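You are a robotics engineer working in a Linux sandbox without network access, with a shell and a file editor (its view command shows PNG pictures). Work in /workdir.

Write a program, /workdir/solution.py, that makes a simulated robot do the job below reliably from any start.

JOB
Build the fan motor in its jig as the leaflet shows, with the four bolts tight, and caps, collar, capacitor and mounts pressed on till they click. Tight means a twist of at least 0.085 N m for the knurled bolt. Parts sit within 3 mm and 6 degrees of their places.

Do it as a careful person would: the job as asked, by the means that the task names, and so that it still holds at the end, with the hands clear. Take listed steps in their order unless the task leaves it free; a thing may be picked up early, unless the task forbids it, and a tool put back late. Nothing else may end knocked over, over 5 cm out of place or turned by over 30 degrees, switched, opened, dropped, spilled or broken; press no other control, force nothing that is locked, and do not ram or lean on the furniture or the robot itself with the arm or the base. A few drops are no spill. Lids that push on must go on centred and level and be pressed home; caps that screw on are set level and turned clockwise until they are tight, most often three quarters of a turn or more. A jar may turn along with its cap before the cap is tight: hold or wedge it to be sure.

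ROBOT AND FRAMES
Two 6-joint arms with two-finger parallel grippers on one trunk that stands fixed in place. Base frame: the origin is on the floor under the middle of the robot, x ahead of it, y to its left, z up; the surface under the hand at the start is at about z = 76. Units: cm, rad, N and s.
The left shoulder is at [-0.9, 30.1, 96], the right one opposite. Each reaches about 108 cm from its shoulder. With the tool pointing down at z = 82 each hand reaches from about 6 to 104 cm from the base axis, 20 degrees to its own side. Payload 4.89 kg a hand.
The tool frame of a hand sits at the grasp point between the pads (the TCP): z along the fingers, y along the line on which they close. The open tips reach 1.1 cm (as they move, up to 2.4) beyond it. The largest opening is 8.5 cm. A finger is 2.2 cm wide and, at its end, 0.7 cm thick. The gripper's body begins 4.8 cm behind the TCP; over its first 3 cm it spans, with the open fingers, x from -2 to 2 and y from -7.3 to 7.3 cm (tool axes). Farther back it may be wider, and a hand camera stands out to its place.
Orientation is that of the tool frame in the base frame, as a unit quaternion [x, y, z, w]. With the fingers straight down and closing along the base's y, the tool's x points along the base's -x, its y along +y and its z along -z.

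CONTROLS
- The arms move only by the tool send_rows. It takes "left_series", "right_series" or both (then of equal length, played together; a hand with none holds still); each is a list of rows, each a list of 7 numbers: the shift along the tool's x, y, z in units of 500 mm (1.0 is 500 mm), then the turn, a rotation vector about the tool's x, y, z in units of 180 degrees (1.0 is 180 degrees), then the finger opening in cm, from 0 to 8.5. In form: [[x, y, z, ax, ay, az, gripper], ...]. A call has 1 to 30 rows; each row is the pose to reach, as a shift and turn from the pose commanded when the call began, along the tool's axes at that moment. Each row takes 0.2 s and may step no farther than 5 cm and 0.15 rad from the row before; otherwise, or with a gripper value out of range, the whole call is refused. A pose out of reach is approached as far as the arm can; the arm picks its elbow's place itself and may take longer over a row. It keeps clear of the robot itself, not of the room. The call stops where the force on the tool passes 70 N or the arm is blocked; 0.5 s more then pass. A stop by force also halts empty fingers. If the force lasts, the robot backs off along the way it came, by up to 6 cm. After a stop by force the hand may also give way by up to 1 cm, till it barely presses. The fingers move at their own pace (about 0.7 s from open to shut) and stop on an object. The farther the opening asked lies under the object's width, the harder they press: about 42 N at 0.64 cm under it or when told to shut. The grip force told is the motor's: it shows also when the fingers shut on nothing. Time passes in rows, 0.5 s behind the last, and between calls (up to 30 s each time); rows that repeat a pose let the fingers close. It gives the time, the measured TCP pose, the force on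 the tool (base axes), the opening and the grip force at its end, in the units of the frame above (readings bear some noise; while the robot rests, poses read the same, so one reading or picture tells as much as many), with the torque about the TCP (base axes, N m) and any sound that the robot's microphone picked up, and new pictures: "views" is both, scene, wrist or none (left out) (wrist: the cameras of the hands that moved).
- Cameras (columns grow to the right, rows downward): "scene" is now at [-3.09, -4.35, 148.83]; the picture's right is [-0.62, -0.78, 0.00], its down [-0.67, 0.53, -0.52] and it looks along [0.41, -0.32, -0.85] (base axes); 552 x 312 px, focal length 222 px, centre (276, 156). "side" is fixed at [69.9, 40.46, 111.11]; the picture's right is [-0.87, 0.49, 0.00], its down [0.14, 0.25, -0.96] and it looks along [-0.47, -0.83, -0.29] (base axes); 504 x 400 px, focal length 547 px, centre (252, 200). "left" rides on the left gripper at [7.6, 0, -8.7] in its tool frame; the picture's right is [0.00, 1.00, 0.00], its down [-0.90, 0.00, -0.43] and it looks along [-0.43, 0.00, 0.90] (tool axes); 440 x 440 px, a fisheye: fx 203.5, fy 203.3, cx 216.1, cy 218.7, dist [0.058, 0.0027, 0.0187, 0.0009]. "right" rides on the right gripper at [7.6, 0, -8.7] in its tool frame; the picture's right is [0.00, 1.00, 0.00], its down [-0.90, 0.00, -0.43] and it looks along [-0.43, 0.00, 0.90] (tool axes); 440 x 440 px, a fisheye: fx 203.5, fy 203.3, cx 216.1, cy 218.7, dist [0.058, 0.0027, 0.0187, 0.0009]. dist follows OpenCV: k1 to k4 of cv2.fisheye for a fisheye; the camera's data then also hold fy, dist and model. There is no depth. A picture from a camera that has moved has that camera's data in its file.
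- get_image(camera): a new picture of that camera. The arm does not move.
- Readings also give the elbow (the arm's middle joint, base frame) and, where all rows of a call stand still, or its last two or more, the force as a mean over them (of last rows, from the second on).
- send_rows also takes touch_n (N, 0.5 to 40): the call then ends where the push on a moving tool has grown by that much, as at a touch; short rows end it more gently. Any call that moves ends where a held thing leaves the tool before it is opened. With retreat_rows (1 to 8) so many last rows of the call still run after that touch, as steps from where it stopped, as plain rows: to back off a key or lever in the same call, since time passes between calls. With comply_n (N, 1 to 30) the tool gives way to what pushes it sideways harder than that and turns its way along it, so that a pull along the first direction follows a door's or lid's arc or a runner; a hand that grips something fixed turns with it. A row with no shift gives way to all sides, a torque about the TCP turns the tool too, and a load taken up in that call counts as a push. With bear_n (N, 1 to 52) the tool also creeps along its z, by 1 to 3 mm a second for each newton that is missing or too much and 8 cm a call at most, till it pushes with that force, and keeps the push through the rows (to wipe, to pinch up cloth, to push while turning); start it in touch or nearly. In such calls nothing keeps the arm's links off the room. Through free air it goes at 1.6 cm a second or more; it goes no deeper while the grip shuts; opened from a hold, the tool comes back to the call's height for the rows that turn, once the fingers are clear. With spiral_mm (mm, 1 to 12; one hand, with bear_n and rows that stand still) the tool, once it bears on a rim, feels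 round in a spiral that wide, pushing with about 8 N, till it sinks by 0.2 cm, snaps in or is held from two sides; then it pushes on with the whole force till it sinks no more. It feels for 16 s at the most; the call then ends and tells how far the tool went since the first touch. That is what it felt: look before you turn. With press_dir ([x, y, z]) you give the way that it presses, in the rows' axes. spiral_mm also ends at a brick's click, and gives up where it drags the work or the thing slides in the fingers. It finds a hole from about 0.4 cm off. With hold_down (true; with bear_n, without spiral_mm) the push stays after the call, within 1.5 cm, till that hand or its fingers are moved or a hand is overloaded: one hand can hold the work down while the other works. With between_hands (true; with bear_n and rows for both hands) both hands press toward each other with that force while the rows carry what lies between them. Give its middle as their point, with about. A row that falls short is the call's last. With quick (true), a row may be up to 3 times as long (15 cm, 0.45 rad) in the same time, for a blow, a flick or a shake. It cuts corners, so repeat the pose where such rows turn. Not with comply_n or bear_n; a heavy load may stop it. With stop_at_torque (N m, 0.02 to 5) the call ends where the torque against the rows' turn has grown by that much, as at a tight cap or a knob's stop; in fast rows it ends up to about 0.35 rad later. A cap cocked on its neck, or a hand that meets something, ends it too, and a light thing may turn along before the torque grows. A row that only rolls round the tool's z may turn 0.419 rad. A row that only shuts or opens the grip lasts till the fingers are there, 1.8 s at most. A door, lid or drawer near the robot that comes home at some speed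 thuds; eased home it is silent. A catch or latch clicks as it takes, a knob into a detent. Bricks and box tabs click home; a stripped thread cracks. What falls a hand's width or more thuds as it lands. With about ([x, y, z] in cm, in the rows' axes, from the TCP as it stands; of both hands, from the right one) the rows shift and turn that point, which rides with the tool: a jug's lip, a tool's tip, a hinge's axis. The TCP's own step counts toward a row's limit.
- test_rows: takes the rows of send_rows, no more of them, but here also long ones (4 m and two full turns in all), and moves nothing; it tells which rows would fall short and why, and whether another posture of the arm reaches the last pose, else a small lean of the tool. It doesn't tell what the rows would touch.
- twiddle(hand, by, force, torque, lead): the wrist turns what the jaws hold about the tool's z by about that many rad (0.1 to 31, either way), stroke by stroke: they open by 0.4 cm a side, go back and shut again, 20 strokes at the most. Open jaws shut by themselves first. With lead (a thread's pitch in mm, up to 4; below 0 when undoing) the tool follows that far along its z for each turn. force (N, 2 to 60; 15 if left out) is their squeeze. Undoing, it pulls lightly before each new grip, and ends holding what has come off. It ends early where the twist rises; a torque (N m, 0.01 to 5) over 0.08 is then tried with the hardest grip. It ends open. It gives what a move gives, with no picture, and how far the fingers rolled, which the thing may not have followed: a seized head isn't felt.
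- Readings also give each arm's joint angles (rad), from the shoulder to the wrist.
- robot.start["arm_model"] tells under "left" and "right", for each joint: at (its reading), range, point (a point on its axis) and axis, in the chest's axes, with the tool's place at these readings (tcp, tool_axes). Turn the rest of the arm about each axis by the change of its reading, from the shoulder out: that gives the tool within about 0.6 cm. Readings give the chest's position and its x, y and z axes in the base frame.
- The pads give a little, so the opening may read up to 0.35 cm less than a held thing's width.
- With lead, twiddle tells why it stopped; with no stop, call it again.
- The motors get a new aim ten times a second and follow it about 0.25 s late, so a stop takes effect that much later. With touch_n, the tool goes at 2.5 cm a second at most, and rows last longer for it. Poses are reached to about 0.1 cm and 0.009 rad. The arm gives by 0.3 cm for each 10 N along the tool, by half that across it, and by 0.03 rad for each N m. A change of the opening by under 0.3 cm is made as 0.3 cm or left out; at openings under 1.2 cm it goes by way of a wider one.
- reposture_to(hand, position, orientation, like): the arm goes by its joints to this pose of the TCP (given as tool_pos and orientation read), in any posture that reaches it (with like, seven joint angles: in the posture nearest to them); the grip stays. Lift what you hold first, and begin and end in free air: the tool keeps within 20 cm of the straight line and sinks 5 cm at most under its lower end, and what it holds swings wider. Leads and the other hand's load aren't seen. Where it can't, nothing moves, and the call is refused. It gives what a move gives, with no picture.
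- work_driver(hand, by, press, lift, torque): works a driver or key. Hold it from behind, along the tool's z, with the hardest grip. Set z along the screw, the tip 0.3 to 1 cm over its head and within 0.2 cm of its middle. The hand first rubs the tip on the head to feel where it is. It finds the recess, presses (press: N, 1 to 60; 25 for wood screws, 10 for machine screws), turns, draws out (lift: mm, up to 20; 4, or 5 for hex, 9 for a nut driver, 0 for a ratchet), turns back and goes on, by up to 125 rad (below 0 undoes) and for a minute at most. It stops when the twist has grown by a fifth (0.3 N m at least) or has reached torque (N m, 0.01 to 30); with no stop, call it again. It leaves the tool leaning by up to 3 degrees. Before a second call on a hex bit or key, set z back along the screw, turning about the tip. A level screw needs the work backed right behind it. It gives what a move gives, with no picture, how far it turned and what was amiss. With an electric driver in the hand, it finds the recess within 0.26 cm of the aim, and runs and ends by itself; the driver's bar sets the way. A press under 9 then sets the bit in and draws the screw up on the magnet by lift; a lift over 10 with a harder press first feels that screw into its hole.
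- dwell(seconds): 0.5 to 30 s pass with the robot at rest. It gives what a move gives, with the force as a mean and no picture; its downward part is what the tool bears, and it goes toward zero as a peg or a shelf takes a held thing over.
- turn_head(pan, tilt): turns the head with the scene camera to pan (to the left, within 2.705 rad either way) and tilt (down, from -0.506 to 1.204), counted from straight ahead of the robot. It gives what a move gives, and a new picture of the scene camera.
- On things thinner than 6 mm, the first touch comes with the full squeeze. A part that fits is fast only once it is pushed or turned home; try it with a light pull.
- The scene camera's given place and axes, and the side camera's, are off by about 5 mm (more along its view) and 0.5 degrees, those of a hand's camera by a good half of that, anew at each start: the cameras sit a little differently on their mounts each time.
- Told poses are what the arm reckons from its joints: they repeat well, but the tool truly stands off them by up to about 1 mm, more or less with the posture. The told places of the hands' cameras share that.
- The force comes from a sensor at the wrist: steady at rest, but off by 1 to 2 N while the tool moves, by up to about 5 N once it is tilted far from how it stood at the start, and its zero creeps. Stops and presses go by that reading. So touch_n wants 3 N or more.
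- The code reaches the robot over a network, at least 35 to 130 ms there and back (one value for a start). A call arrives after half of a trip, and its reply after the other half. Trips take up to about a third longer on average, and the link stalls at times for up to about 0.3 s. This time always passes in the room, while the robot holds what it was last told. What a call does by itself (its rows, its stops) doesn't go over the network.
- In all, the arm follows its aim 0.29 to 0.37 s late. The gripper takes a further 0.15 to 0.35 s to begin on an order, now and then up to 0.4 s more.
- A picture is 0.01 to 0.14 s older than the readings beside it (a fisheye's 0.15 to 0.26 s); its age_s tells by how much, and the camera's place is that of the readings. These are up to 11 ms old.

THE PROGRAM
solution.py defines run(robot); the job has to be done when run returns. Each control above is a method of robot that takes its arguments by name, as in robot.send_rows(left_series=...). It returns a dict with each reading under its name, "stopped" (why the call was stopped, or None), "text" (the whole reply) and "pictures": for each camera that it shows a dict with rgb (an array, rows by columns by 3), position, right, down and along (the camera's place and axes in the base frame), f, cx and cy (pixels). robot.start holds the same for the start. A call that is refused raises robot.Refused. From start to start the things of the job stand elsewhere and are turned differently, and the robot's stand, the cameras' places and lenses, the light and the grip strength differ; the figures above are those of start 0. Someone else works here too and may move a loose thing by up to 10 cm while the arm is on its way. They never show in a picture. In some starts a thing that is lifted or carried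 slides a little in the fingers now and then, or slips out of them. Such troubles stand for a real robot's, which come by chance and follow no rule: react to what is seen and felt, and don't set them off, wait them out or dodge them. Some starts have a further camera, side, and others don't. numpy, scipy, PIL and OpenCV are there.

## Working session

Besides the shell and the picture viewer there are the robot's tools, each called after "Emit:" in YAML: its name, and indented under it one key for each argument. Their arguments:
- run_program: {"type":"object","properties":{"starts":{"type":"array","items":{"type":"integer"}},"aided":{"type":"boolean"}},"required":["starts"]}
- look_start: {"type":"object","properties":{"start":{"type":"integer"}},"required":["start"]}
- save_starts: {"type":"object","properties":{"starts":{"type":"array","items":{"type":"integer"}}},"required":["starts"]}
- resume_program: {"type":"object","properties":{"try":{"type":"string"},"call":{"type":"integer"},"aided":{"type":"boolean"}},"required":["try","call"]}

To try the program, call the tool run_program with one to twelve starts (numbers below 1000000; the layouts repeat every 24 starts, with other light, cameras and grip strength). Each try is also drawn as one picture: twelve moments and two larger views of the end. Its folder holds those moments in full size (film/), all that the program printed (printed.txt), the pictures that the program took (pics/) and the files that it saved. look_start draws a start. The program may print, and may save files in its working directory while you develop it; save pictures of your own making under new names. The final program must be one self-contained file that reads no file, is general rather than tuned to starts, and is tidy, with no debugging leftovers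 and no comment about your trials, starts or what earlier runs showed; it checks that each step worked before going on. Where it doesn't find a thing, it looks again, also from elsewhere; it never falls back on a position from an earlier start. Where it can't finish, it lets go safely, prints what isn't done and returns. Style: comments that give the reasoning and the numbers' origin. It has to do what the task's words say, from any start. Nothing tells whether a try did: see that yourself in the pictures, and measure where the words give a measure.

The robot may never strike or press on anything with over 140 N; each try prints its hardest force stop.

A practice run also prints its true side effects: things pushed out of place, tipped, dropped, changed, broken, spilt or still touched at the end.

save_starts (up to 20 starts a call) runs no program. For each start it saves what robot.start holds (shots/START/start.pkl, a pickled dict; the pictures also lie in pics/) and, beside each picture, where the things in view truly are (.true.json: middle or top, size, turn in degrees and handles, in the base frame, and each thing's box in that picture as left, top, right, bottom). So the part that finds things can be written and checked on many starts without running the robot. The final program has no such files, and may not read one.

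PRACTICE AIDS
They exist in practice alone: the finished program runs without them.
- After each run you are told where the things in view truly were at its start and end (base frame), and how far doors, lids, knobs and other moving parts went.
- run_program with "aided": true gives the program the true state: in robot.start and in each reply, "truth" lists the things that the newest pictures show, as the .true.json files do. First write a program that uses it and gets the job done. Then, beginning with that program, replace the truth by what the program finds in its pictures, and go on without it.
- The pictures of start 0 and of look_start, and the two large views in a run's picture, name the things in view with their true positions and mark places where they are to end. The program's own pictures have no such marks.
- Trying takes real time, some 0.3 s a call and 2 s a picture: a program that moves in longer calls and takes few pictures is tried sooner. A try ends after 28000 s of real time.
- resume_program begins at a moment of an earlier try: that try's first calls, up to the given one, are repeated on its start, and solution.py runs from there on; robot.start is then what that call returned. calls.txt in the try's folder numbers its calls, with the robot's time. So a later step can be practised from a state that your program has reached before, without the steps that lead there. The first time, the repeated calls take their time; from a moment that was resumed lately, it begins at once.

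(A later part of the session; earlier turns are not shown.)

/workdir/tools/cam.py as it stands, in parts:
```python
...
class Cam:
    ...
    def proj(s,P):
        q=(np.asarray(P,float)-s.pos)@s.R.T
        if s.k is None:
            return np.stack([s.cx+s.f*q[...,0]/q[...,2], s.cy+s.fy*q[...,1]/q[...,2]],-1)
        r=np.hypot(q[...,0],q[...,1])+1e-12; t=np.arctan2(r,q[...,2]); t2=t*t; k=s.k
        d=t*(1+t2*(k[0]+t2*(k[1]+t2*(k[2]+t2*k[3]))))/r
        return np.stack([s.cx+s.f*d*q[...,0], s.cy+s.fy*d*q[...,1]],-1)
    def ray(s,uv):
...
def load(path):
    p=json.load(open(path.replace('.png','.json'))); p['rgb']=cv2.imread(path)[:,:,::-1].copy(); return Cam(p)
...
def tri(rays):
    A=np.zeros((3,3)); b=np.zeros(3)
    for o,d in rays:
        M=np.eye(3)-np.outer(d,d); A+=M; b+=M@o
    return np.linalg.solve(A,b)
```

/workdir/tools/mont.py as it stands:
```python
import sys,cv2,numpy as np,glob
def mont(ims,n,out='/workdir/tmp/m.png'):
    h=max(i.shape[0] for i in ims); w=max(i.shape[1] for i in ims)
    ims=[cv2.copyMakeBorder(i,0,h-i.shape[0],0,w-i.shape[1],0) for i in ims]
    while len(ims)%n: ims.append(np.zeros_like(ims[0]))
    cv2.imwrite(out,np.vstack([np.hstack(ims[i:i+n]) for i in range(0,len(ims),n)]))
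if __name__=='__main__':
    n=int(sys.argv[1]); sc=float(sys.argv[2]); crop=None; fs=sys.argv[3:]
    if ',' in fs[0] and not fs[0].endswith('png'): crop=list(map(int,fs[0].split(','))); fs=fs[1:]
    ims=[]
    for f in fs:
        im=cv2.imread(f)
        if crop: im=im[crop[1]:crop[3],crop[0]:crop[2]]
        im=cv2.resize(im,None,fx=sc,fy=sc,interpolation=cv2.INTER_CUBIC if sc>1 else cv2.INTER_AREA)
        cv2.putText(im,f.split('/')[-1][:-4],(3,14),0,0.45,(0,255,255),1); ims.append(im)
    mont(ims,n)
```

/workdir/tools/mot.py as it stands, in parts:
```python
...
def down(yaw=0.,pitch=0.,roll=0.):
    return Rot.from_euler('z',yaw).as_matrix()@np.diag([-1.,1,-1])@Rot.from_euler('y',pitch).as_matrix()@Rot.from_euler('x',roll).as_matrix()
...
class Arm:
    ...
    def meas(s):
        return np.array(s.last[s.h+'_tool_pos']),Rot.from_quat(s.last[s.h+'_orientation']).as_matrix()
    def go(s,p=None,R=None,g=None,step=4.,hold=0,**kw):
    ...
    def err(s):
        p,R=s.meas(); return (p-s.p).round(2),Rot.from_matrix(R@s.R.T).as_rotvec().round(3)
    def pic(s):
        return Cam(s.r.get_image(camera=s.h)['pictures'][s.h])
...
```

View /workdir/tmp/leaflet.png

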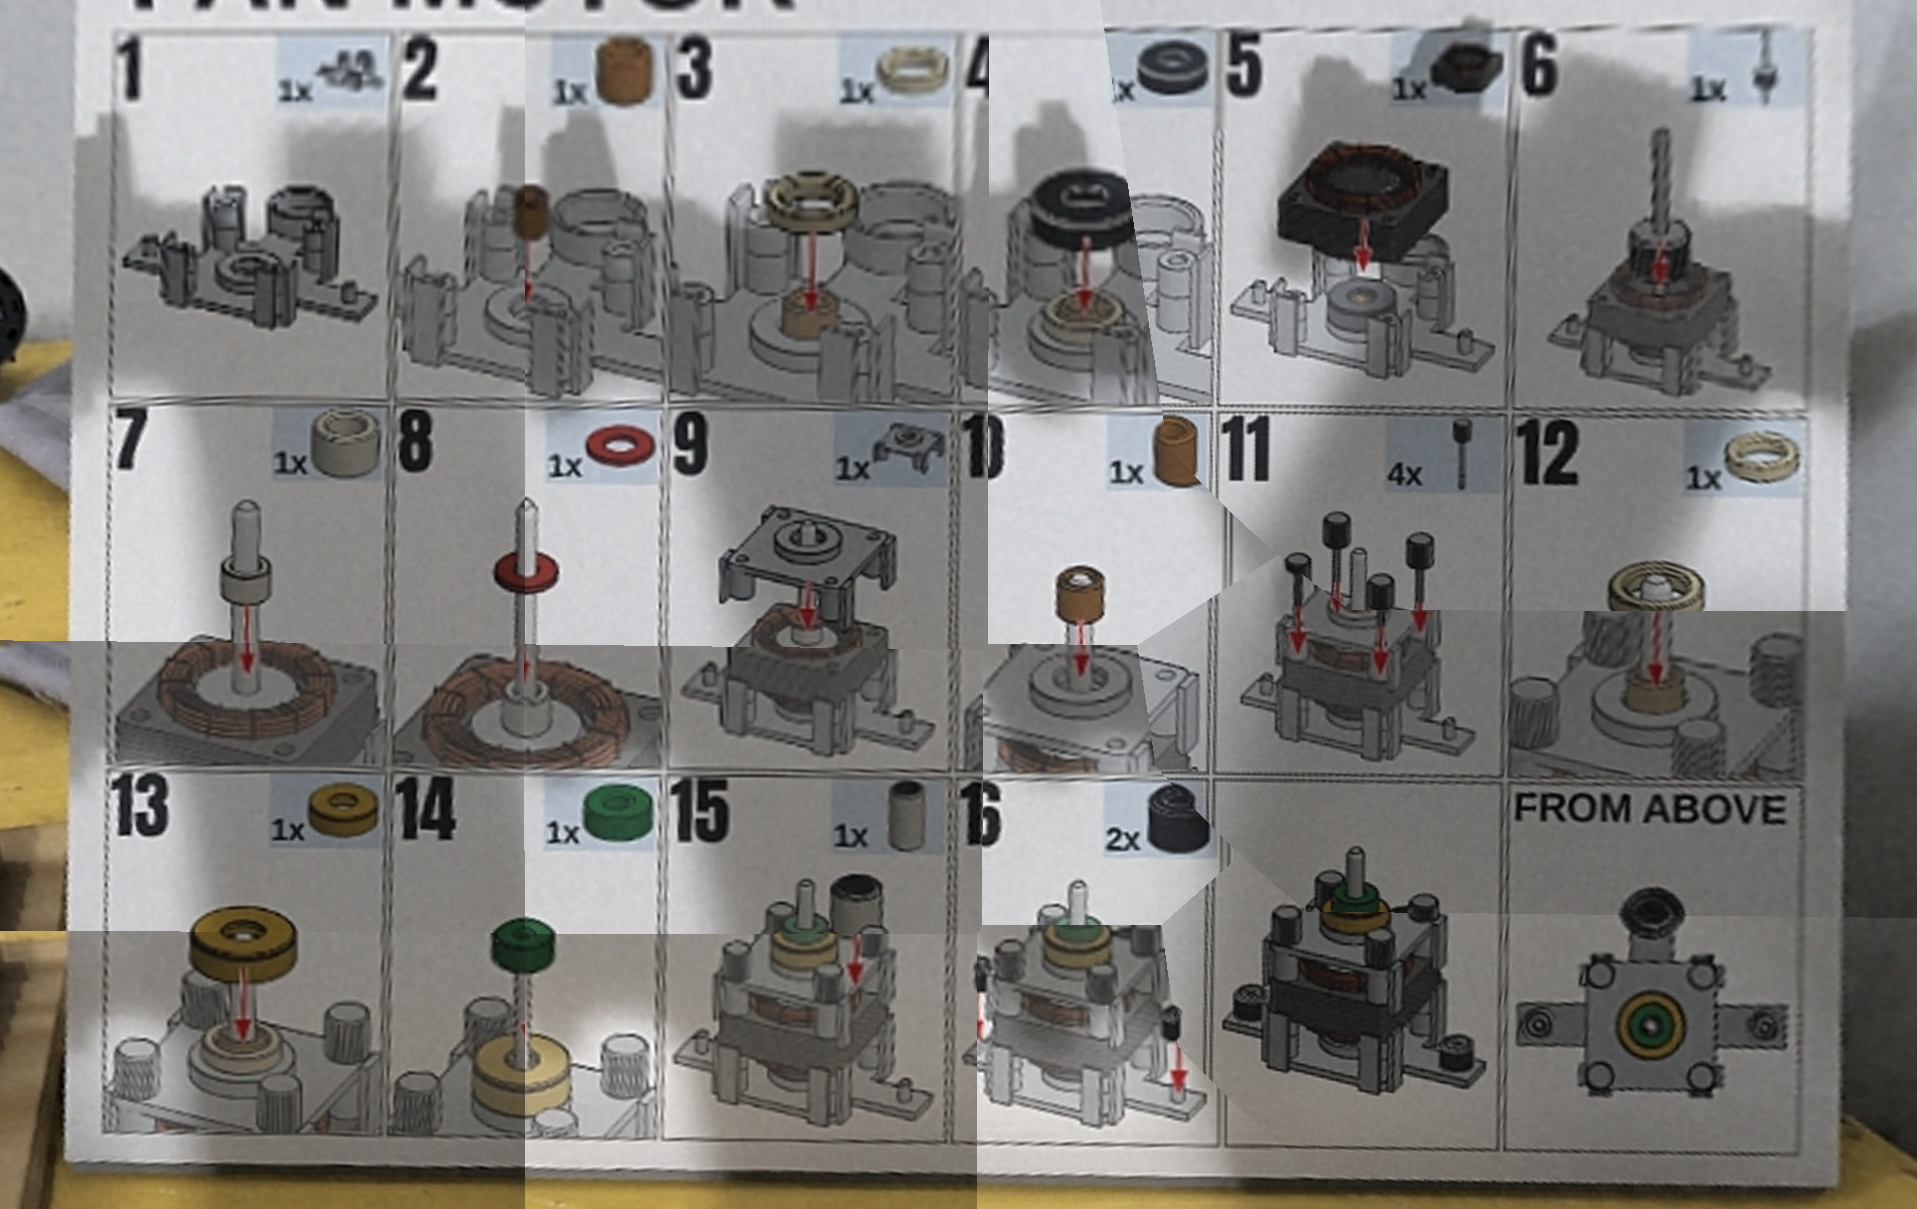

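View /workdir/tmp/m.png

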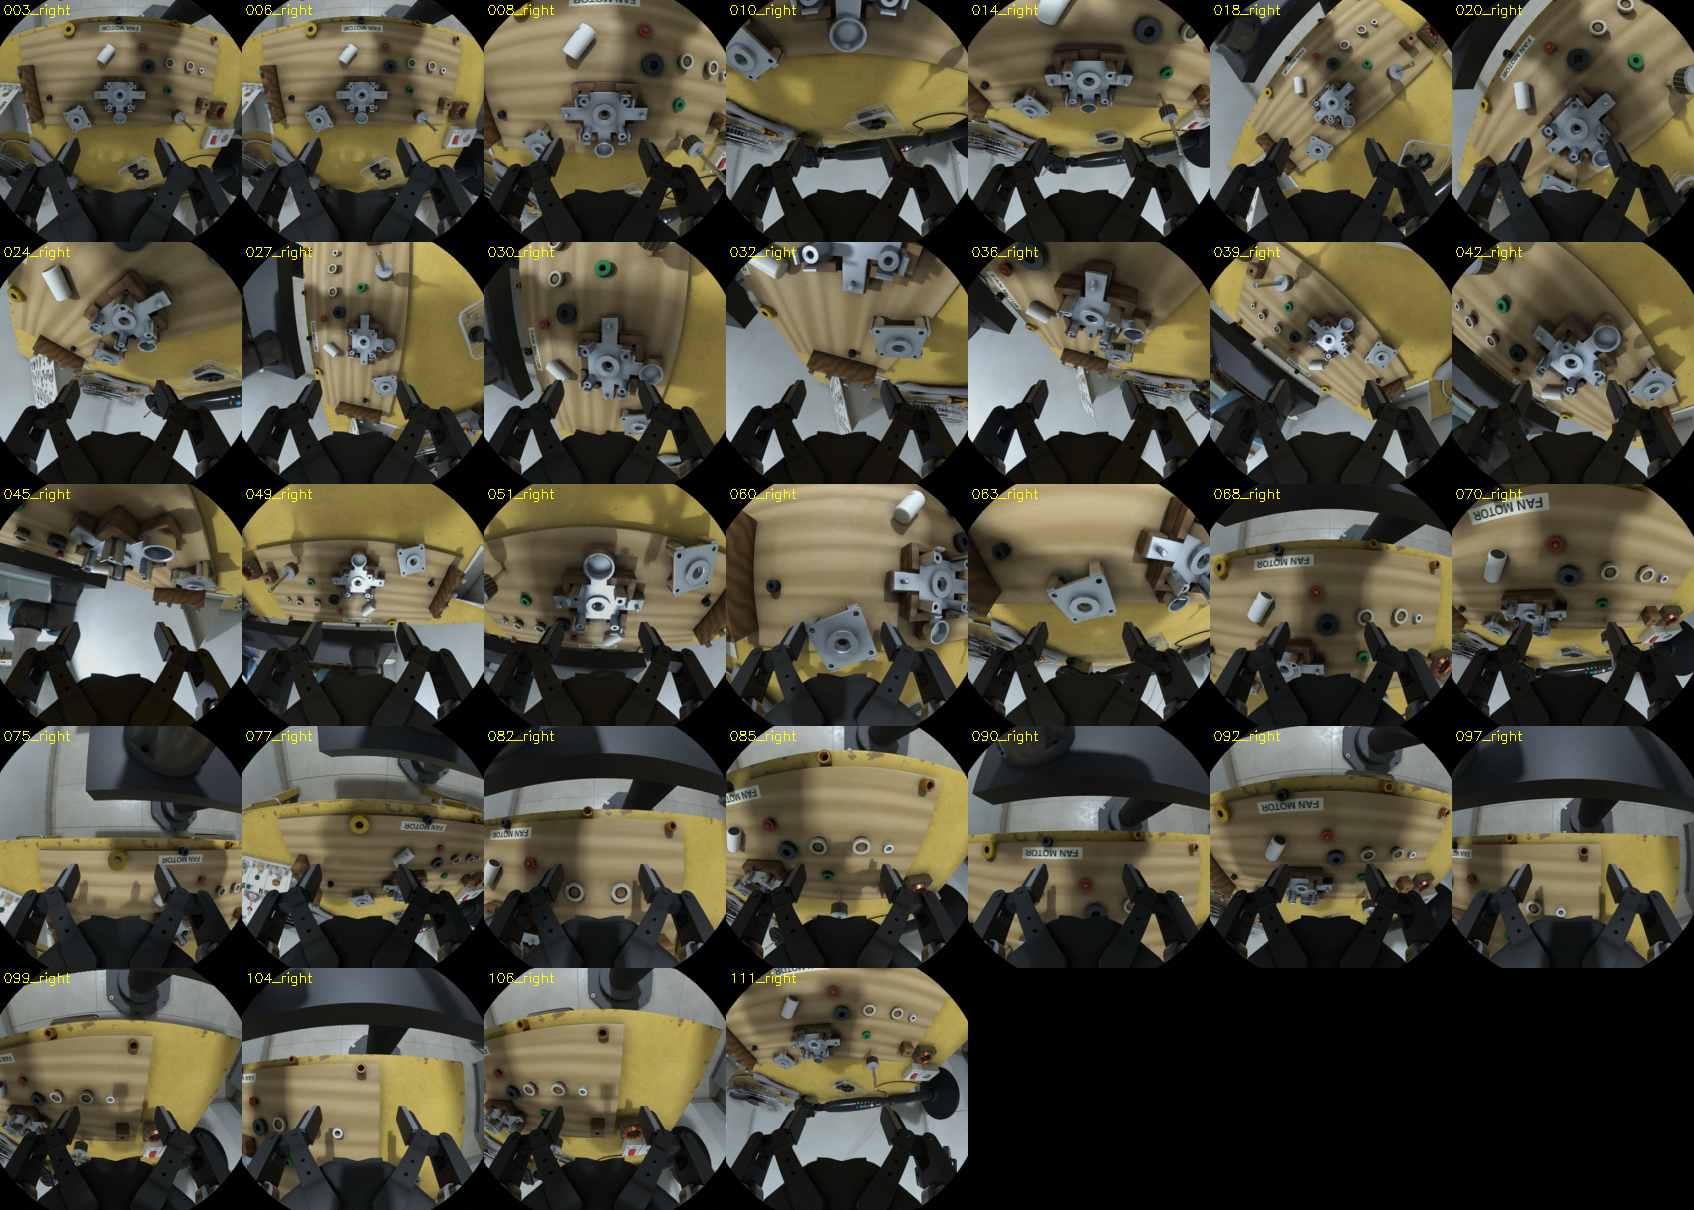

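```bash
cd /workdir; python3 - <<'E'
import cv2,sys
sys.path.insert(0,'tools')
from mont import mont
import numpy as np
def cr(f,x,y,r=100,s=4.2):
    im=cv2.imread(f'runs/007_start0/pics/{f}_right.png'); im=cv2.copyMakeBorder(im,r,r,r,r,0)[y:y+2*r,x:x+2*r]
    im=(255*(im/255.)**0.75).astype(np.uint8)
    return cv2.resize(im,(600,600),interpolation=cv2.INTER_CUBIC)
mont([cr('008',218,215,85),cr('014',218,140,85),cr('024',230,140,85),cr('036',230,115,95),cr('045',235,105,95),cr('063',205,215,75)],3)
L=cv2.imread('tmp/leaflet.png')
mont([cv2.resize(L[y:y+300,x:x+300],None,fx=2,fy=2,interpolation=cv2.INTER_CUBIC) for x,y in [(660,470),(1210,830),(1500,850)]],3,'tmp/a.png')
E
```

```text
(no output)
```

View /workdir/tmp/m.png

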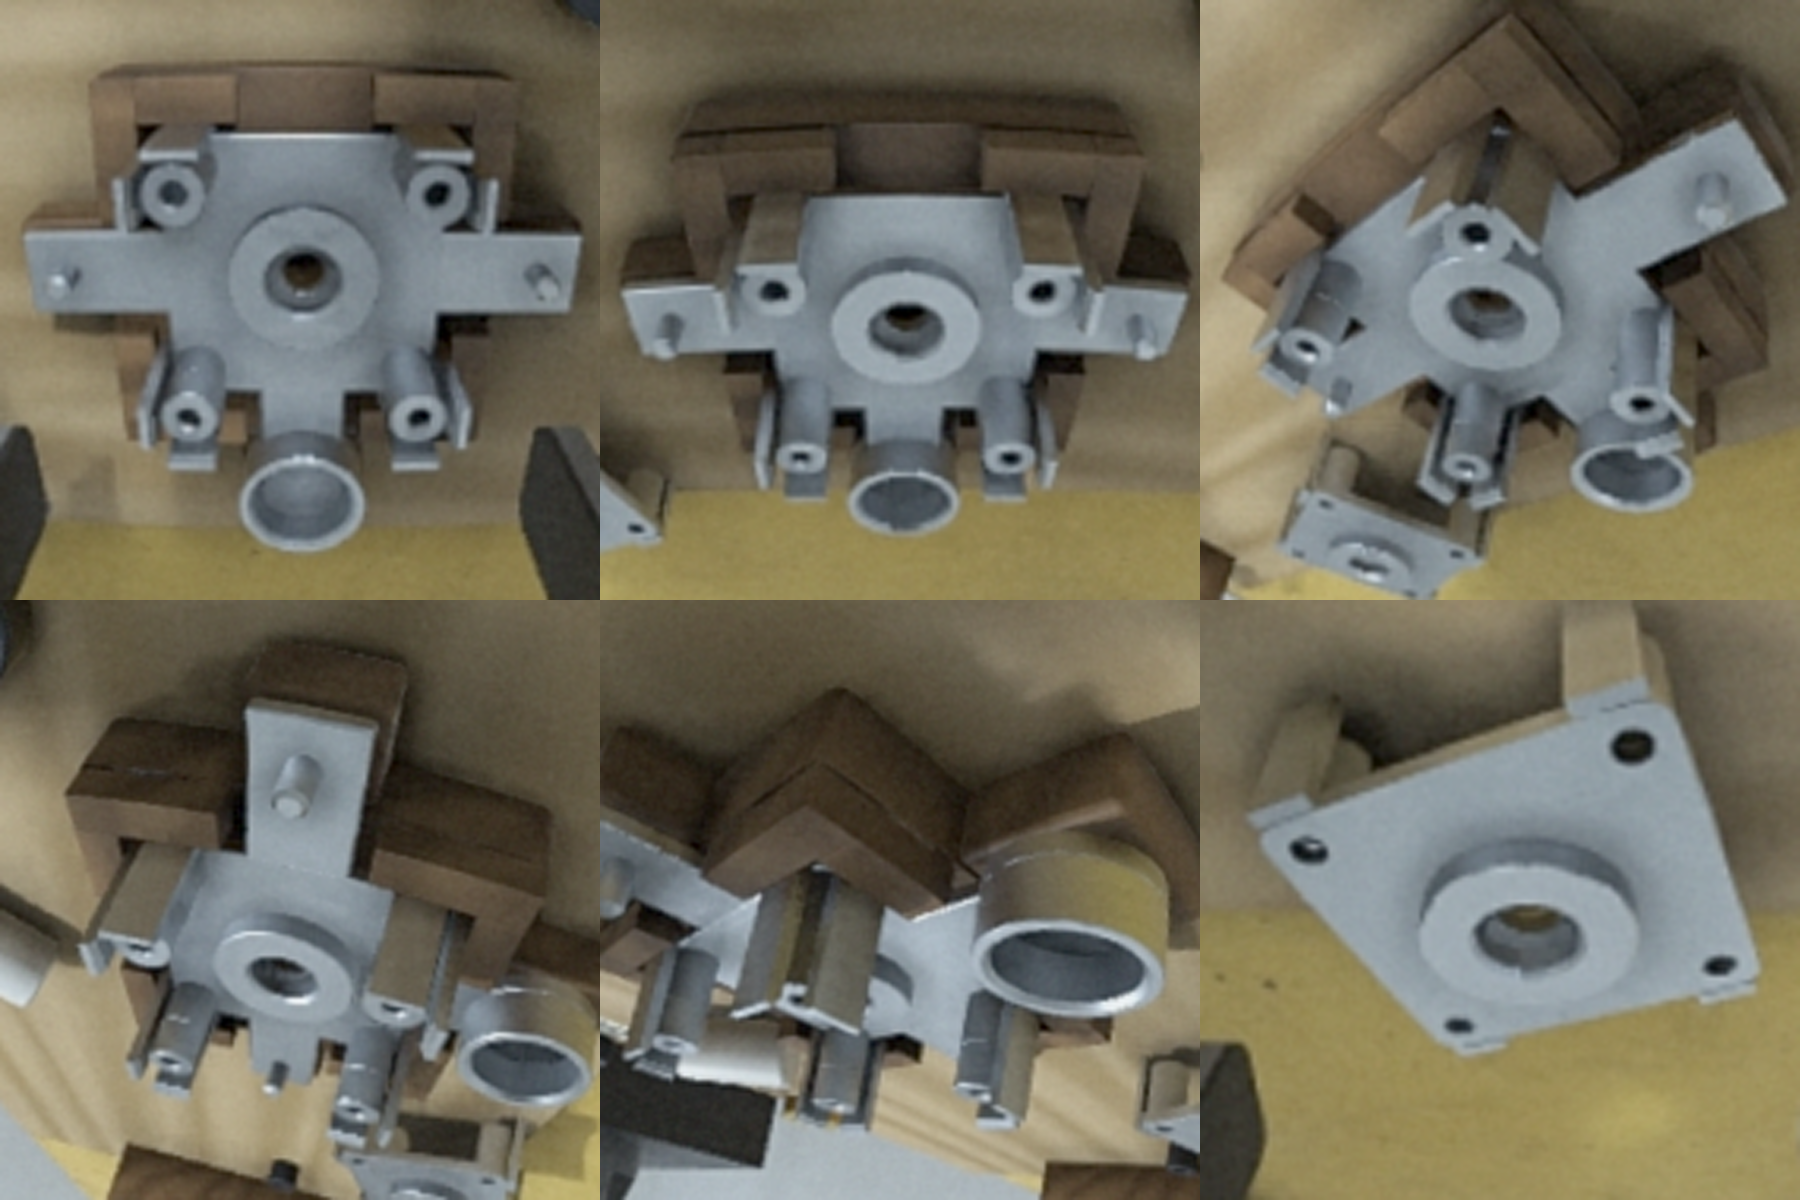

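View /workdir/tmp/a.png

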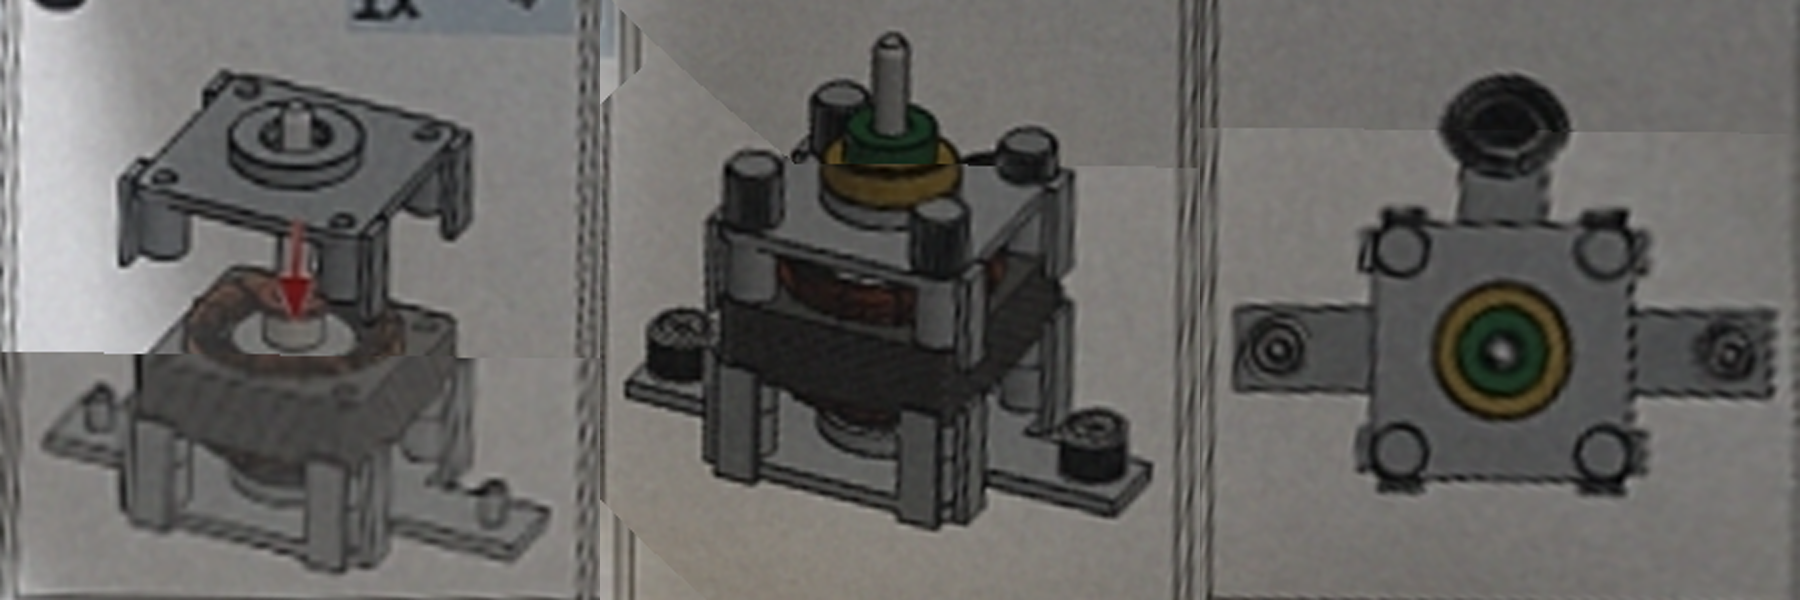

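```bash
cd /workdir; cat > tools/ba.py <<'E'
import sys,glob; sys.path.insert(0,'/workdir/tools')
from cam import *
import copy, itertools
from scipy.spatial.transform import Rotation as Rot
from scipy.optimize import least_squares
def fix(c,x):
    c=copy.copy(c); c.pos=c.pos+x[:3]@c.R; c.R=Rot.from_rotvec(x[3:6]).as_matrix()@c.R
    if len(x)>6: c.f*=1+x[6]; c.fy*=1+x[6]; c.cx+=x[7]; c.cy+=x[8]; c.k=c.k+[x[9],0,0,0]
    return c
def calib(cs,z=77.2):
    sift=cv2.SIFT_create(contrastThreshold=0.015); F=[]
    for c in cs:
        res=max(0.06,(c.pos[2]-z)/203*0.7); n=300
        g=np.arange(-n,n)*res; X,Y=np.meshgrid(c.pos[0]+g,c.pos[1]+g); uv=c.proj(np.stack([X,Y,0*X+z],-1)).astype(np.float32)
        im=cv2.remap(c.rgb,uv[...,0],uv[...,1],cv2.INTER_CUBIC)
        m=((uv[...,1]>6)&((uv[...,1]<245)|((abs(uv[...,0]-216)<55)&(uv[...,1]<340)))&(np.hypot(uv[...,0]-216,uv[...,1]-218)<205)).astype(np.uint8)
        k,d=sift.detectAndCompute(im,m); k2=[i for i in range(len(k)) if k[i].size<9]
        P=np.array([[c.pos[0]+(k[i].pt[0]-n)*res,c.pos[1]+(k[i].pt[1]-n)*res,z] for i in k2]); F.append((P,c.proj(P),d[k2]))
    M=[]
    for i,j in itertools.combinations(range(len(cs)),2):
        if np.linalg.norm(cs[i].pos-cs[j].pos)<1: continue
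        m=[(x.queryIdx,x.trainIdx) for x,y in cv2.BFMatcher().knnMatch(F[i][2],F[j][2],k=2) if x.distance<0.6*y.distance and np.linalg.norm(F[i][0][x.queryIdx]-F[j][0][x.trainIdx])<4]
        if m: m=np.array(m); M.append((i,j,F[i][1][m[:,0]],F[j][1][m[:,1]]))
    def res(x,zz=None):
        C=[fix(c,x) for c in cs]; out=[]
        for i,j,a,b in M:
            da,db=C[i].ray(a),C[j].ray(b); t=C[j].pos-C[i].pos
            n=np.cross(t,da); n/=np.linalg.norm(n,axis=1,keepdims=True); out.append((n*db).sum(1)*203)
            if zz is not None: zz+= [tri([(C[i].pos,p),(C[j].pos,q)])[2] for p,q in zip(da,db)]
        return np.concatenate(out)
    for n in (10,6):
        s=least_squares(res,np.zeros(n),loss='cauchy',f_scale=0.5,x_scale=[.1,.1,.1,.003,.003,.003,.003,1,1,.003][:n]); zz=[]; r=res(s.x,zz); zz=np.array(zz)
        print(len(r),s.x.round(4),'med',np.median(abs(res(0*s.x))).round(3),np.median(abs(r)).round(3),'z',np.median(zz[abs(zz-z)<.4]))
    return s.x
if __name__=='__main__':
    cs=[load(f) for f in sorted(glob.glob(sys.argv[1]+'/pics/*%s.png'%sys.argv[2]))]
    np.save(sys.argv[1]+'/cal_%s.npy'%sys.argv[2],calib(cs))
E
time python3 tools/ba.py runs/007_start0 right; ls -l --time-style=full-iso runs/007_start0 runs/007_start14 | grep -v total; ls -l --time-style=full-iso runs/007_start0/pics | sed -n '2,3p;20,21p;$p';  ls -l --time-style=full-iso runs/007_start14/pics | sed -n '2,3p;$p'
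```

```text
1871 [ 0.3174  0.0806 -0.0503  0.0019  0.001  -0.0005  0.0023 -0.1695  0.0391
 -0.0018] med 0.633 0.272 z 77.21553939395682
1871 [ 3.223e-01  8.100e-02 -2.700e-02  2.000e-03  3.000e-04 -7.000e-04] med 0.633 0.277 z 77.22116134480771
runs/007_start0:
-rw-r--r-- 1 agent agent     176 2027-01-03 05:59:22.466832773 +0000 cal_right.npy
-rw-r--r-- 1 agent agent    1839 1970-01-01 00:00:00.000000000 +0000 calls.txt
drwxr-xr-x 2 agent agent    4096 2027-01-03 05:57:54.524444815 +0000 film
-rw-r--r-- 1 agent agent 1434626 1970-01-01 00:00:00.000000000 +0000 film.png
drwxr-xr-x 2 agent agent    4096 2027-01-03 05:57:49.814828014 +0000 pics
-rw-r--r-- 1 agent agent     689 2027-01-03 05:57:07.908446908 +0000 printed.txt
-rw-r--r-- 1 agent agent    1659 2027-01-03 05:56:25.053509225 +0000 solution.py

runs/007_start14:
-rw-r--r-- 1 agent agent     484 1970-01-01 00:00:00.000000000 +0000 calls.txt
drwxr-xr-x 2 agent agent    4096 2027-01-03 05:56:51.828447630 +0000 film
-rw-r--r-- 1 agent agent 1075847 1970-01-01 00:00:00.000000000 +0000 film.png
drwxr-xr-x 2 agent agent    4096 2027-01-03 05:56:47.212827011 +0000 pics
-rw-r--r-- 1 agent agent     765 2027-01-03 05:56:46.712447860 +0000 printed.txt
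-rw-r--r-- 1 agent agent    1659 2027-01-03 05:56:24.891550752 +0000 solution.py
-rw-r--r-- 1 agent agent    265 1970-01-01 00:00:00.000000000 +0000 000_left.json
-rw-r--r-- 1 agent agent 294533 1970-01-01 00:00:00.000000000 +0000 000_left.png
-rw-r--r-- 1 agent agent    272 1970-01-01 00:00:00.000000000 +0000 018_right.json
-rw-r--r-- 1 agent agent 290780 1970-01-01 00:00:00.000000000 +0000 018_right.png
-rw-r--r-- 1 agent agent 287782 1970-01-01 00:00:00.000000000 +0000 111_right.png
-rw-r--r-- 1 agent agent    268 1970-01-01 00:00:00.000000000 +0000 000_left.json
-rw-r--r-- 1 agent agent 242762 1970-01-01 00:00:00.000000000 +0000 000_left.png
-rw-r--r-- 1 agent agent 306382 1970-01-01 00:00:00.000000000 +0000 029_right.png
real	0m19.319s
user	0m23.584s
sys	0m0.565s
```

```bash
cd /workdir; cat > tools/meas.py <<'E'
import sys,glob; sys.path.insert(0,'/workdir/tools')
from ba import *
from mont import mont
from scipy.ndimage import map_coordinates
from scipy.optimize import minimize
np.set_printoptions(precision=3,suppress=True,linewidth=200)
def cams(run,h='right'):
    x=np.load(f'/workdir/runs/{run}/cal_{h}.npy')
    return {f.split('/')[-1].split('_')[0]:fix(load(f),x) for f in sorted(glob.glob(f'/workdir/runs/{run}/pics/*{h}.png'))}
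TH=np.linspace(0,2*np.pi,48,endpoint=False); CS=np.stack([np.cos(TH),np.sin(TH),0*TH],1)
def grad(c,P,Q):
    a,b=c.proj(P),c.proj(Q); t=b-a; t/=np.linalg.norm(t,axis=1,keepdims=True); n=t[:,::-1]*[1,-1]
    if not hasattr(c,'L'): c.L=np.log(c.rgb.astype(np.float32)+15)
    s=lambda u: np.stack([map_coordinates(c.L[...,k],u[:,::-1].T,order=1) for k in range(3)],1)
    return np.sqrt(np.linalg.norm(s(a+.6*n)-s(a-.6*n),axis=1)+0.02).mean()
def circ(cs,x):
    f=lambda x:-sum(grad(c,x[:3]+x[3]*CS,x[:3]+x[3]*CS+0.01*np.cross([0,0,1],CS)) for c in cs)
    x=np.array(x,float); r=minimize(f,x,method='Nelder-Mead',options=dict(initial_simplex=np.vstack([x,x+np.eye(4)*0.04]),xatol=2e-3,fatol=1e-3)); return r.x,-r.fun/len(cs)
def view(c,P,half,size=600,up=(0,0,1),gam=0.75):
    """pinhole view centred on P, upright"""
    a=np.array(P,float)-c.pos; d=np.linalg.norm(a); a/=d; r=np.cross(a,up); r/=np.linalg.norm(r); dn=np.cross(a,r)
    v=Cam(dict(position=c.pos,right=r,down=dn,along=a,f=size/2*d/half,cx=size/2,cy=size/2))
    uv=np.stack(np.meshgrid(np.arange(size),np.arange(size)),-1); m=c.proj(c.pos+v.ray(uv)).astype(np.float32)
    v.rgb=(255*(cv2.remap(c.rgb,m[...,0],m[...,1],cv2.INTER_CUBIC)/255.)**gam).astype(np.uint8); v.im=v.rgb[:,:,::-1].copy(); return v
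def dots(v,P,col=(0,0,255)):
    for u in v.proj(P).reshape(-1,2): cv2.circle(v.im,(int(round(u[0])),int(round(u[1]))),1,col,-1)
E
python3 - <<'E'
import sys; sys.path.insert(0,'tools')
from meas import *
C=cams('007_start0')
cr={'008':(218,215,85,0,0),'014':(218,140,85,600,0),'024':(230,140,85,1200,0),'036':(230,115,95,0,600),'045':(235,105,95,600,600)}
def T(**k):
    R=[]
    for n,(u,v) in k.items():
        x,y,r,ox,oy=cr[n[1:]]; c=C[n[1:]]; R.append((c.pos,c.ray((x-r+(u-ox+.5)*r/300-.5,y-r+(v-oy+.5)*r/300-.5))))
    return tri(R)
cs=[C[k] for k in '008 014 020 024 030 036 042 051 060'.split()]
b=T(a008=(303,278),a014=(905,327),a024=(1484,313),a036=(281,981)); print('boss',b,circ(cs,[*b,1.6]),circ(cs,[*b,.85]))
for k in [dict(a008=(173,193),a014=(773,291)),dict(a008=(438,194),a014=(1043,292),a024=(1476,233)),dict(a008=(186,415),a014=(801,457),a036=(169,1058)),dict(a008=(419,417),a024=(1641,403),a036=(395,1003))]:
    p=T(**k); print('post',p,circ(cs,[*p,.55]),circ(cs,[*p,.25]))
p=T(a008=(302,505),a014=(903,503),a024=(1631,477),a036=(523,1068),a045=(1067,965)); print('cup',p,circ(cs,[*p,1.5]),circ(cs,[*p,1.25]))
print('stud',T(a008=(546,288),a024=(1713,213),a036=(288,802)),T(a008=(59,285),a024=(1333,405),a036=(271,1089)))
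print('ear',T(a008=(581,235),a024=(1738,119),a036=(247,710)),T(a008=(571,311),a024=(1785,203),a036=(376,724)))
print('tab',T(a008=(472,160),a024=(1468,207),a014=(1085,272)),T(a008=(468,445),a045=(735,1015),a024=(1675,395)),T(a045=(860,1030),a008=(393,469)))
print('jig',T(a024=(1503,50),a036=(68,793)),T(a036=(545,870),a045=(808,808)),T(a036=(549,805),a045=(838,688)))
E
```

```text
boss [ 44.455 -38.017  79.772] (array([ 44.517, -38.008,  79.806,   1.639]), np.float64(0.5625641610887315)) (array([ 44.488, -38.006,  79.766,   0.773]), np.float64(0.8309399816724989))
post [ 42.003 -40.419  81.486] (array([ 42.074, -40.448,  81.427,   0.611]), np.float64(0.8103993733723959)) (array([ 42.063, -40.449,  81.387,   0.184]), np.float64(1.1400440004136827))
post [ 42.053 -35.535  81.423] (array([ 42.081, -35.541,  81.419,   0.608]), np.float64(0.6050384309556749)) (array([ 42.077, -35.573,  81.386,   0.191]), np.float64(1.1327160729302301))
post [ 43.885 -39.504  83.376] (array([ 43.767, -39.394,  83.474,   0.491]), np.float64(0.41227102279663086)) (array([ 43.955, -39.452,  83.283,   0.271]), np.float64(0.40522058804829914))
post [ 46.975 -35.54   81.378] (array([ 46.961, -35.55 ,  81.458,   0.617]), np.float64(0.6496664153205024)) (array([ 46.967, -35.564,  81.401,   0.188]), np.float64(1.1115574306911893))
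cup [ 50.337 -38.024  80.313] (array([ 50.298, -38.022,  80.43 ,   1.56 ]), np.float64(0.7133506139119467)) (array([ 50.296, -38.012,  80.331,   1.227]), np.float64(0.6957603030734592))
stud [ 44.515 -32.64   80.098] [ 44.451 -43.335  80.089]
ear [ 43.588 -31.632  79.241] [ 45.53  -31.597  79.163]
tab [ 41.344 -35.001  81.801] [ 46.855 -34.566  82.053] [ 47.949 -36.099  81.919]
jig [ 40.324 -33.706  79.682] [ 48.793 -33.594  79.363] [ 48.847 -33.637  77.151]
```

```bash
cd /workdir; cat > solution.py <<'E'
import sys; sys.path.insert(0,'/workdir/tools')
from mot import *
def show(r,h='right'):
    print('  ',' | '.join(l.replace(h+'_','') for l in r['text'].split('\n') if not l.startswith(('left_' if h=='right' else 'right_','chest',h+'_elbow',h+'_joint',h+' joints',h+'_ori'))))
def run(robot):
    A=Arm(robot,'right'); Y=-1.57
    A.go([40,-55,112],down(0)); print(A.err())
    A.go([40,-40,95],down(Y)); print(A.err())
    A.last=robot.dwell(seconds=1); print(A.err())
    for d in (0.05,0.1,0.3,1,3,-3,-1,-.3,-.1,-.05,0,0):
        A.go(A.p+[d,0,0]); print(d,A.err())
    for d in (0.004,-.004,.02,-.02,.2,-.2):
        A.go(R=A.R@Rot.from_euler('x',d).as_matrix()); print(d,A.err())
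    for g in (8.5,6.2,3.3,1.5):
        A.go([33,-55,90],down(Y),g=g); A.go([33,-55,81],hold=2); A.pic()
        show(A.go([33,-55,77.5],touch_n=4,step=0.15)); show(robot.dwell(seconds=0.5))
    A.go([33,-55,81]); show(A.go([33,-55,77.5],touch_n=4,step=1));show(robot.dwell(seconds=0.5))
    A.go([33,-55,81]); show(A.go([33,-55,79.55],hold=3)); show(A.go([33,-55,79.35],hold=3));show(A.go([33,-55,79.],hold=3))
    A.go([33,-55,80]); show(A.go(hold=10,bear_n=10)); A.p,A.R=A.meas(); show(robot.dwell(seconds=0.5))
    A.go([33,-55,90],g=4); print(A.err())
    A.go([28,-45,90],down(0)); show(A.last); print(A.err())
    A.go([26,-45,80],down(0)); show(A.last); print(A.err()); A.p,A.R=A.meas()
    A.go([35,-45,90],down(0)); print(A.err())
    for P in ([27.4,-50.5,79.8],[24.9,-24,78.8],[25.5,-38,78.8]):
      for yaw in (0,-.8,-1.57,-2.4,-3.1,.8,1.57,2.4):
        d=A.R.T@(np.array(P)-A.p)/50
        print(P,yaw,robot.test_rows(right_series=[[0,0,0,0,0,-yaw/np.pi,4],[d[0],d[1],0,0,0,-yaw/np.pi,4],[*d,0,0,-yaw/np.pi,4]])['text'][:230])
E
```

```text
(no output)
```

Emit:
run_program:
  starts: [0]

```text
start 0: the program ran to its end; ended at 77 s after 79 calls; force stops 0; side effects: none; picture: runs/008_start0/film.png
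truly, at the start (base frame, cm): sleeve bearing middle [24.9, -24.0, 76.7], turned 131.0 degrees; felt ring middle [36.0, -25.5, 78.3], turned -90.0 degrees; stator middle [48.5, -4.5, 77.7], turned 5.0 degrees; rotor middle [49.0, -22.9, 83.5], turned -90.0 degrees; nylon spacer middle [36.6, -15.3, 77.7], turned -151.0 degrees; fibre washer middle [32.5, -32.5, 78.1], turned -90.0 degrees; front bracket middle [51.1, -49.8, 78.7], turned -158.0 degrees; sleeve bearing middle [27.1, -11.9, 77.9], turned -159.0 degrees; felt ring middle [36.0, -19.5, 78.3], turned -90.0 degrees; black bearing cap middle [37.3, -31.0, 77.7], turned -162.0 degrees; knurled bolt middle [36.2, -63.5, 80.3], turned -90.0 degrees; knurled bolt middle [40.7, -63.5, 80.3], turned -90.0 degrees; knurled bolt middle [45.2, -63.5, 80.3], turned -90.0 degrees; knurled bolt middle [49.7, -63.5, 80.3], turned -90.0 degrees; brass bearing cap middle [27.4, -50.5, 77.7], turned -109.0 degrees; shaft collar middle [43.2, -25.0, 77.6], turned -137.0 degrees
truly, at the end (base frame, cm): sleeve bearing middle [24.9, -24.0, 76.7], turned 131.0 degrees; felt ring middle [36.0, -25.5, 78.3], turned -90.0 degrees; stator middle [48.5, -4.5, 77.7], turned 5.0 degrees; rotor middle [49.0, -22.9, 83.5], turned -90.0 degrees; nylon spacer middle [36.6, -15.3, 77.7], turned -151.0 degrees; fibre washer middle [32.5, -32.5, 78.1], turned -90.0 degrees; front bracket middle [51.1, -49.8, 78.7], turned -158.0 degrees; sleeve bearing middle [27.1, -11.9, 77.9], turned -159.0 degrees; felt ring middle [36.0, -19.5, 78.3], turned -90.0 degrees; black bearing cap middle [37.3, -31.0, 77.7], turned -162.0 degrees; knurled bolt middle [36.2, -63.5, 80.3], turned -90.0 degrees; knurled bolt middle [40.7, -63.5, 80.3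], turned -90.0 degrees; knurled bolt middle [45.2, -63.5, 80.3], turned -90.0 degrees; knurled bolt middle [49.7, -63.5, 80.3], turned -90.0 degrees; brass bearing cap middle [27.4, -50.5, 77.7], turned -109.0 degrees; shaft collar middle [43.2, -25.0, 77.6], turned -137.0 degrees
t: row 2, 3 (row 2: joint 6 at its end (1 is at the shoulder); short by 5.8 cm and 0.0 rad; no clear posture reaches the last pose from here; it does with the tool turned by [0.262, 0.017, 0.0] rad about 
[24.9, -24, 78.8] 0.8 right hand would fall short: row 3 (row 3: the arm would meet the robot's body; short by 1.9 cm and 0.0 rad; no clear posture reaches the last pose from here; it does with the tool turned by [-0.262, 0.0, 0.0] rad about the base a
[24.9, -24, 78.8] 1.57 right hand would fall short: row 3 (row 3: the arm would meet the robot's body; short by 1.9 cm and 0.0 rad; no clear posture reaches the last pose from here; it does with the tool turned by [0.0, -0.262, 0.0] rad about the base a
[24.9, -24, 78.8] 2.4 right hand would fall short: row 3 (row 3: the arm would meet the robot's body; short by 1.9 cm and 0.0 rad; no clear posture reaches the last pose from here; it does with the tool turned by [0.192, -0.175, 0.0] rad about the base
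[25.5, -38, 78.8] 0 right hand would fall short: row 2, 3 (row 2: the arm would meet the robot's body; short by 1.0 cm and 0.0 rad; another posture of the arm reaches the last pose)
[25.5, -38, 78.8] -0.8 right hand would fall short: row 2, 3 (row 2: the arm would meet the robot's body; short by 2.7 cm and 0.0 rad; no clear posture reaches the last pose from here; it does with the tool turned by [0.0, 0.262, 0.0] rad about the base
[25.5, -38, 78.8] -1.57 right hand would fall short: row 3 (row 3: the arm would meet the robot's body; short by 10.7 cm and 0.0 rad; another posture of the arm reaches the last pose)
[25.5, -38, 78.8] -2.4 right hand would fall short: row 2, 3 (row 2: the arm would meet the robot's body; short by 1.0 cm and 0.0 rad; another posture of the arm reaches the last pose)
[25.5, -38, 78.8] -3.1 right hand would fall short: row 3 (row 3: the arm would meet the robot's body; short by 7.9 cm and 0.0 rad; another posture of the arm reaches the last pose)
[25.5, -38, 78.8] 0.8 right hand would fall short: row 2, 3 (row 2: the arm would meet the robot's body; short by 1.0 cm and 0.0 rad; another posture of the arm reaches the last pose)
[25.5, -38, 78.8] 1.57 right hand would fall short: row 3 (row 3: the arm would meet the robot's body; short by 10.9 cm and 0.0 rad; another posture of the arm reaches the last pose)
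[25.5, -38, 78.8] 2.4 right hand would fall short: row 3 (row 3: the arm would meet the robot's body; short by 7.9 cm and 0.0 rad; another posture of the arm reaches the last pose)
```

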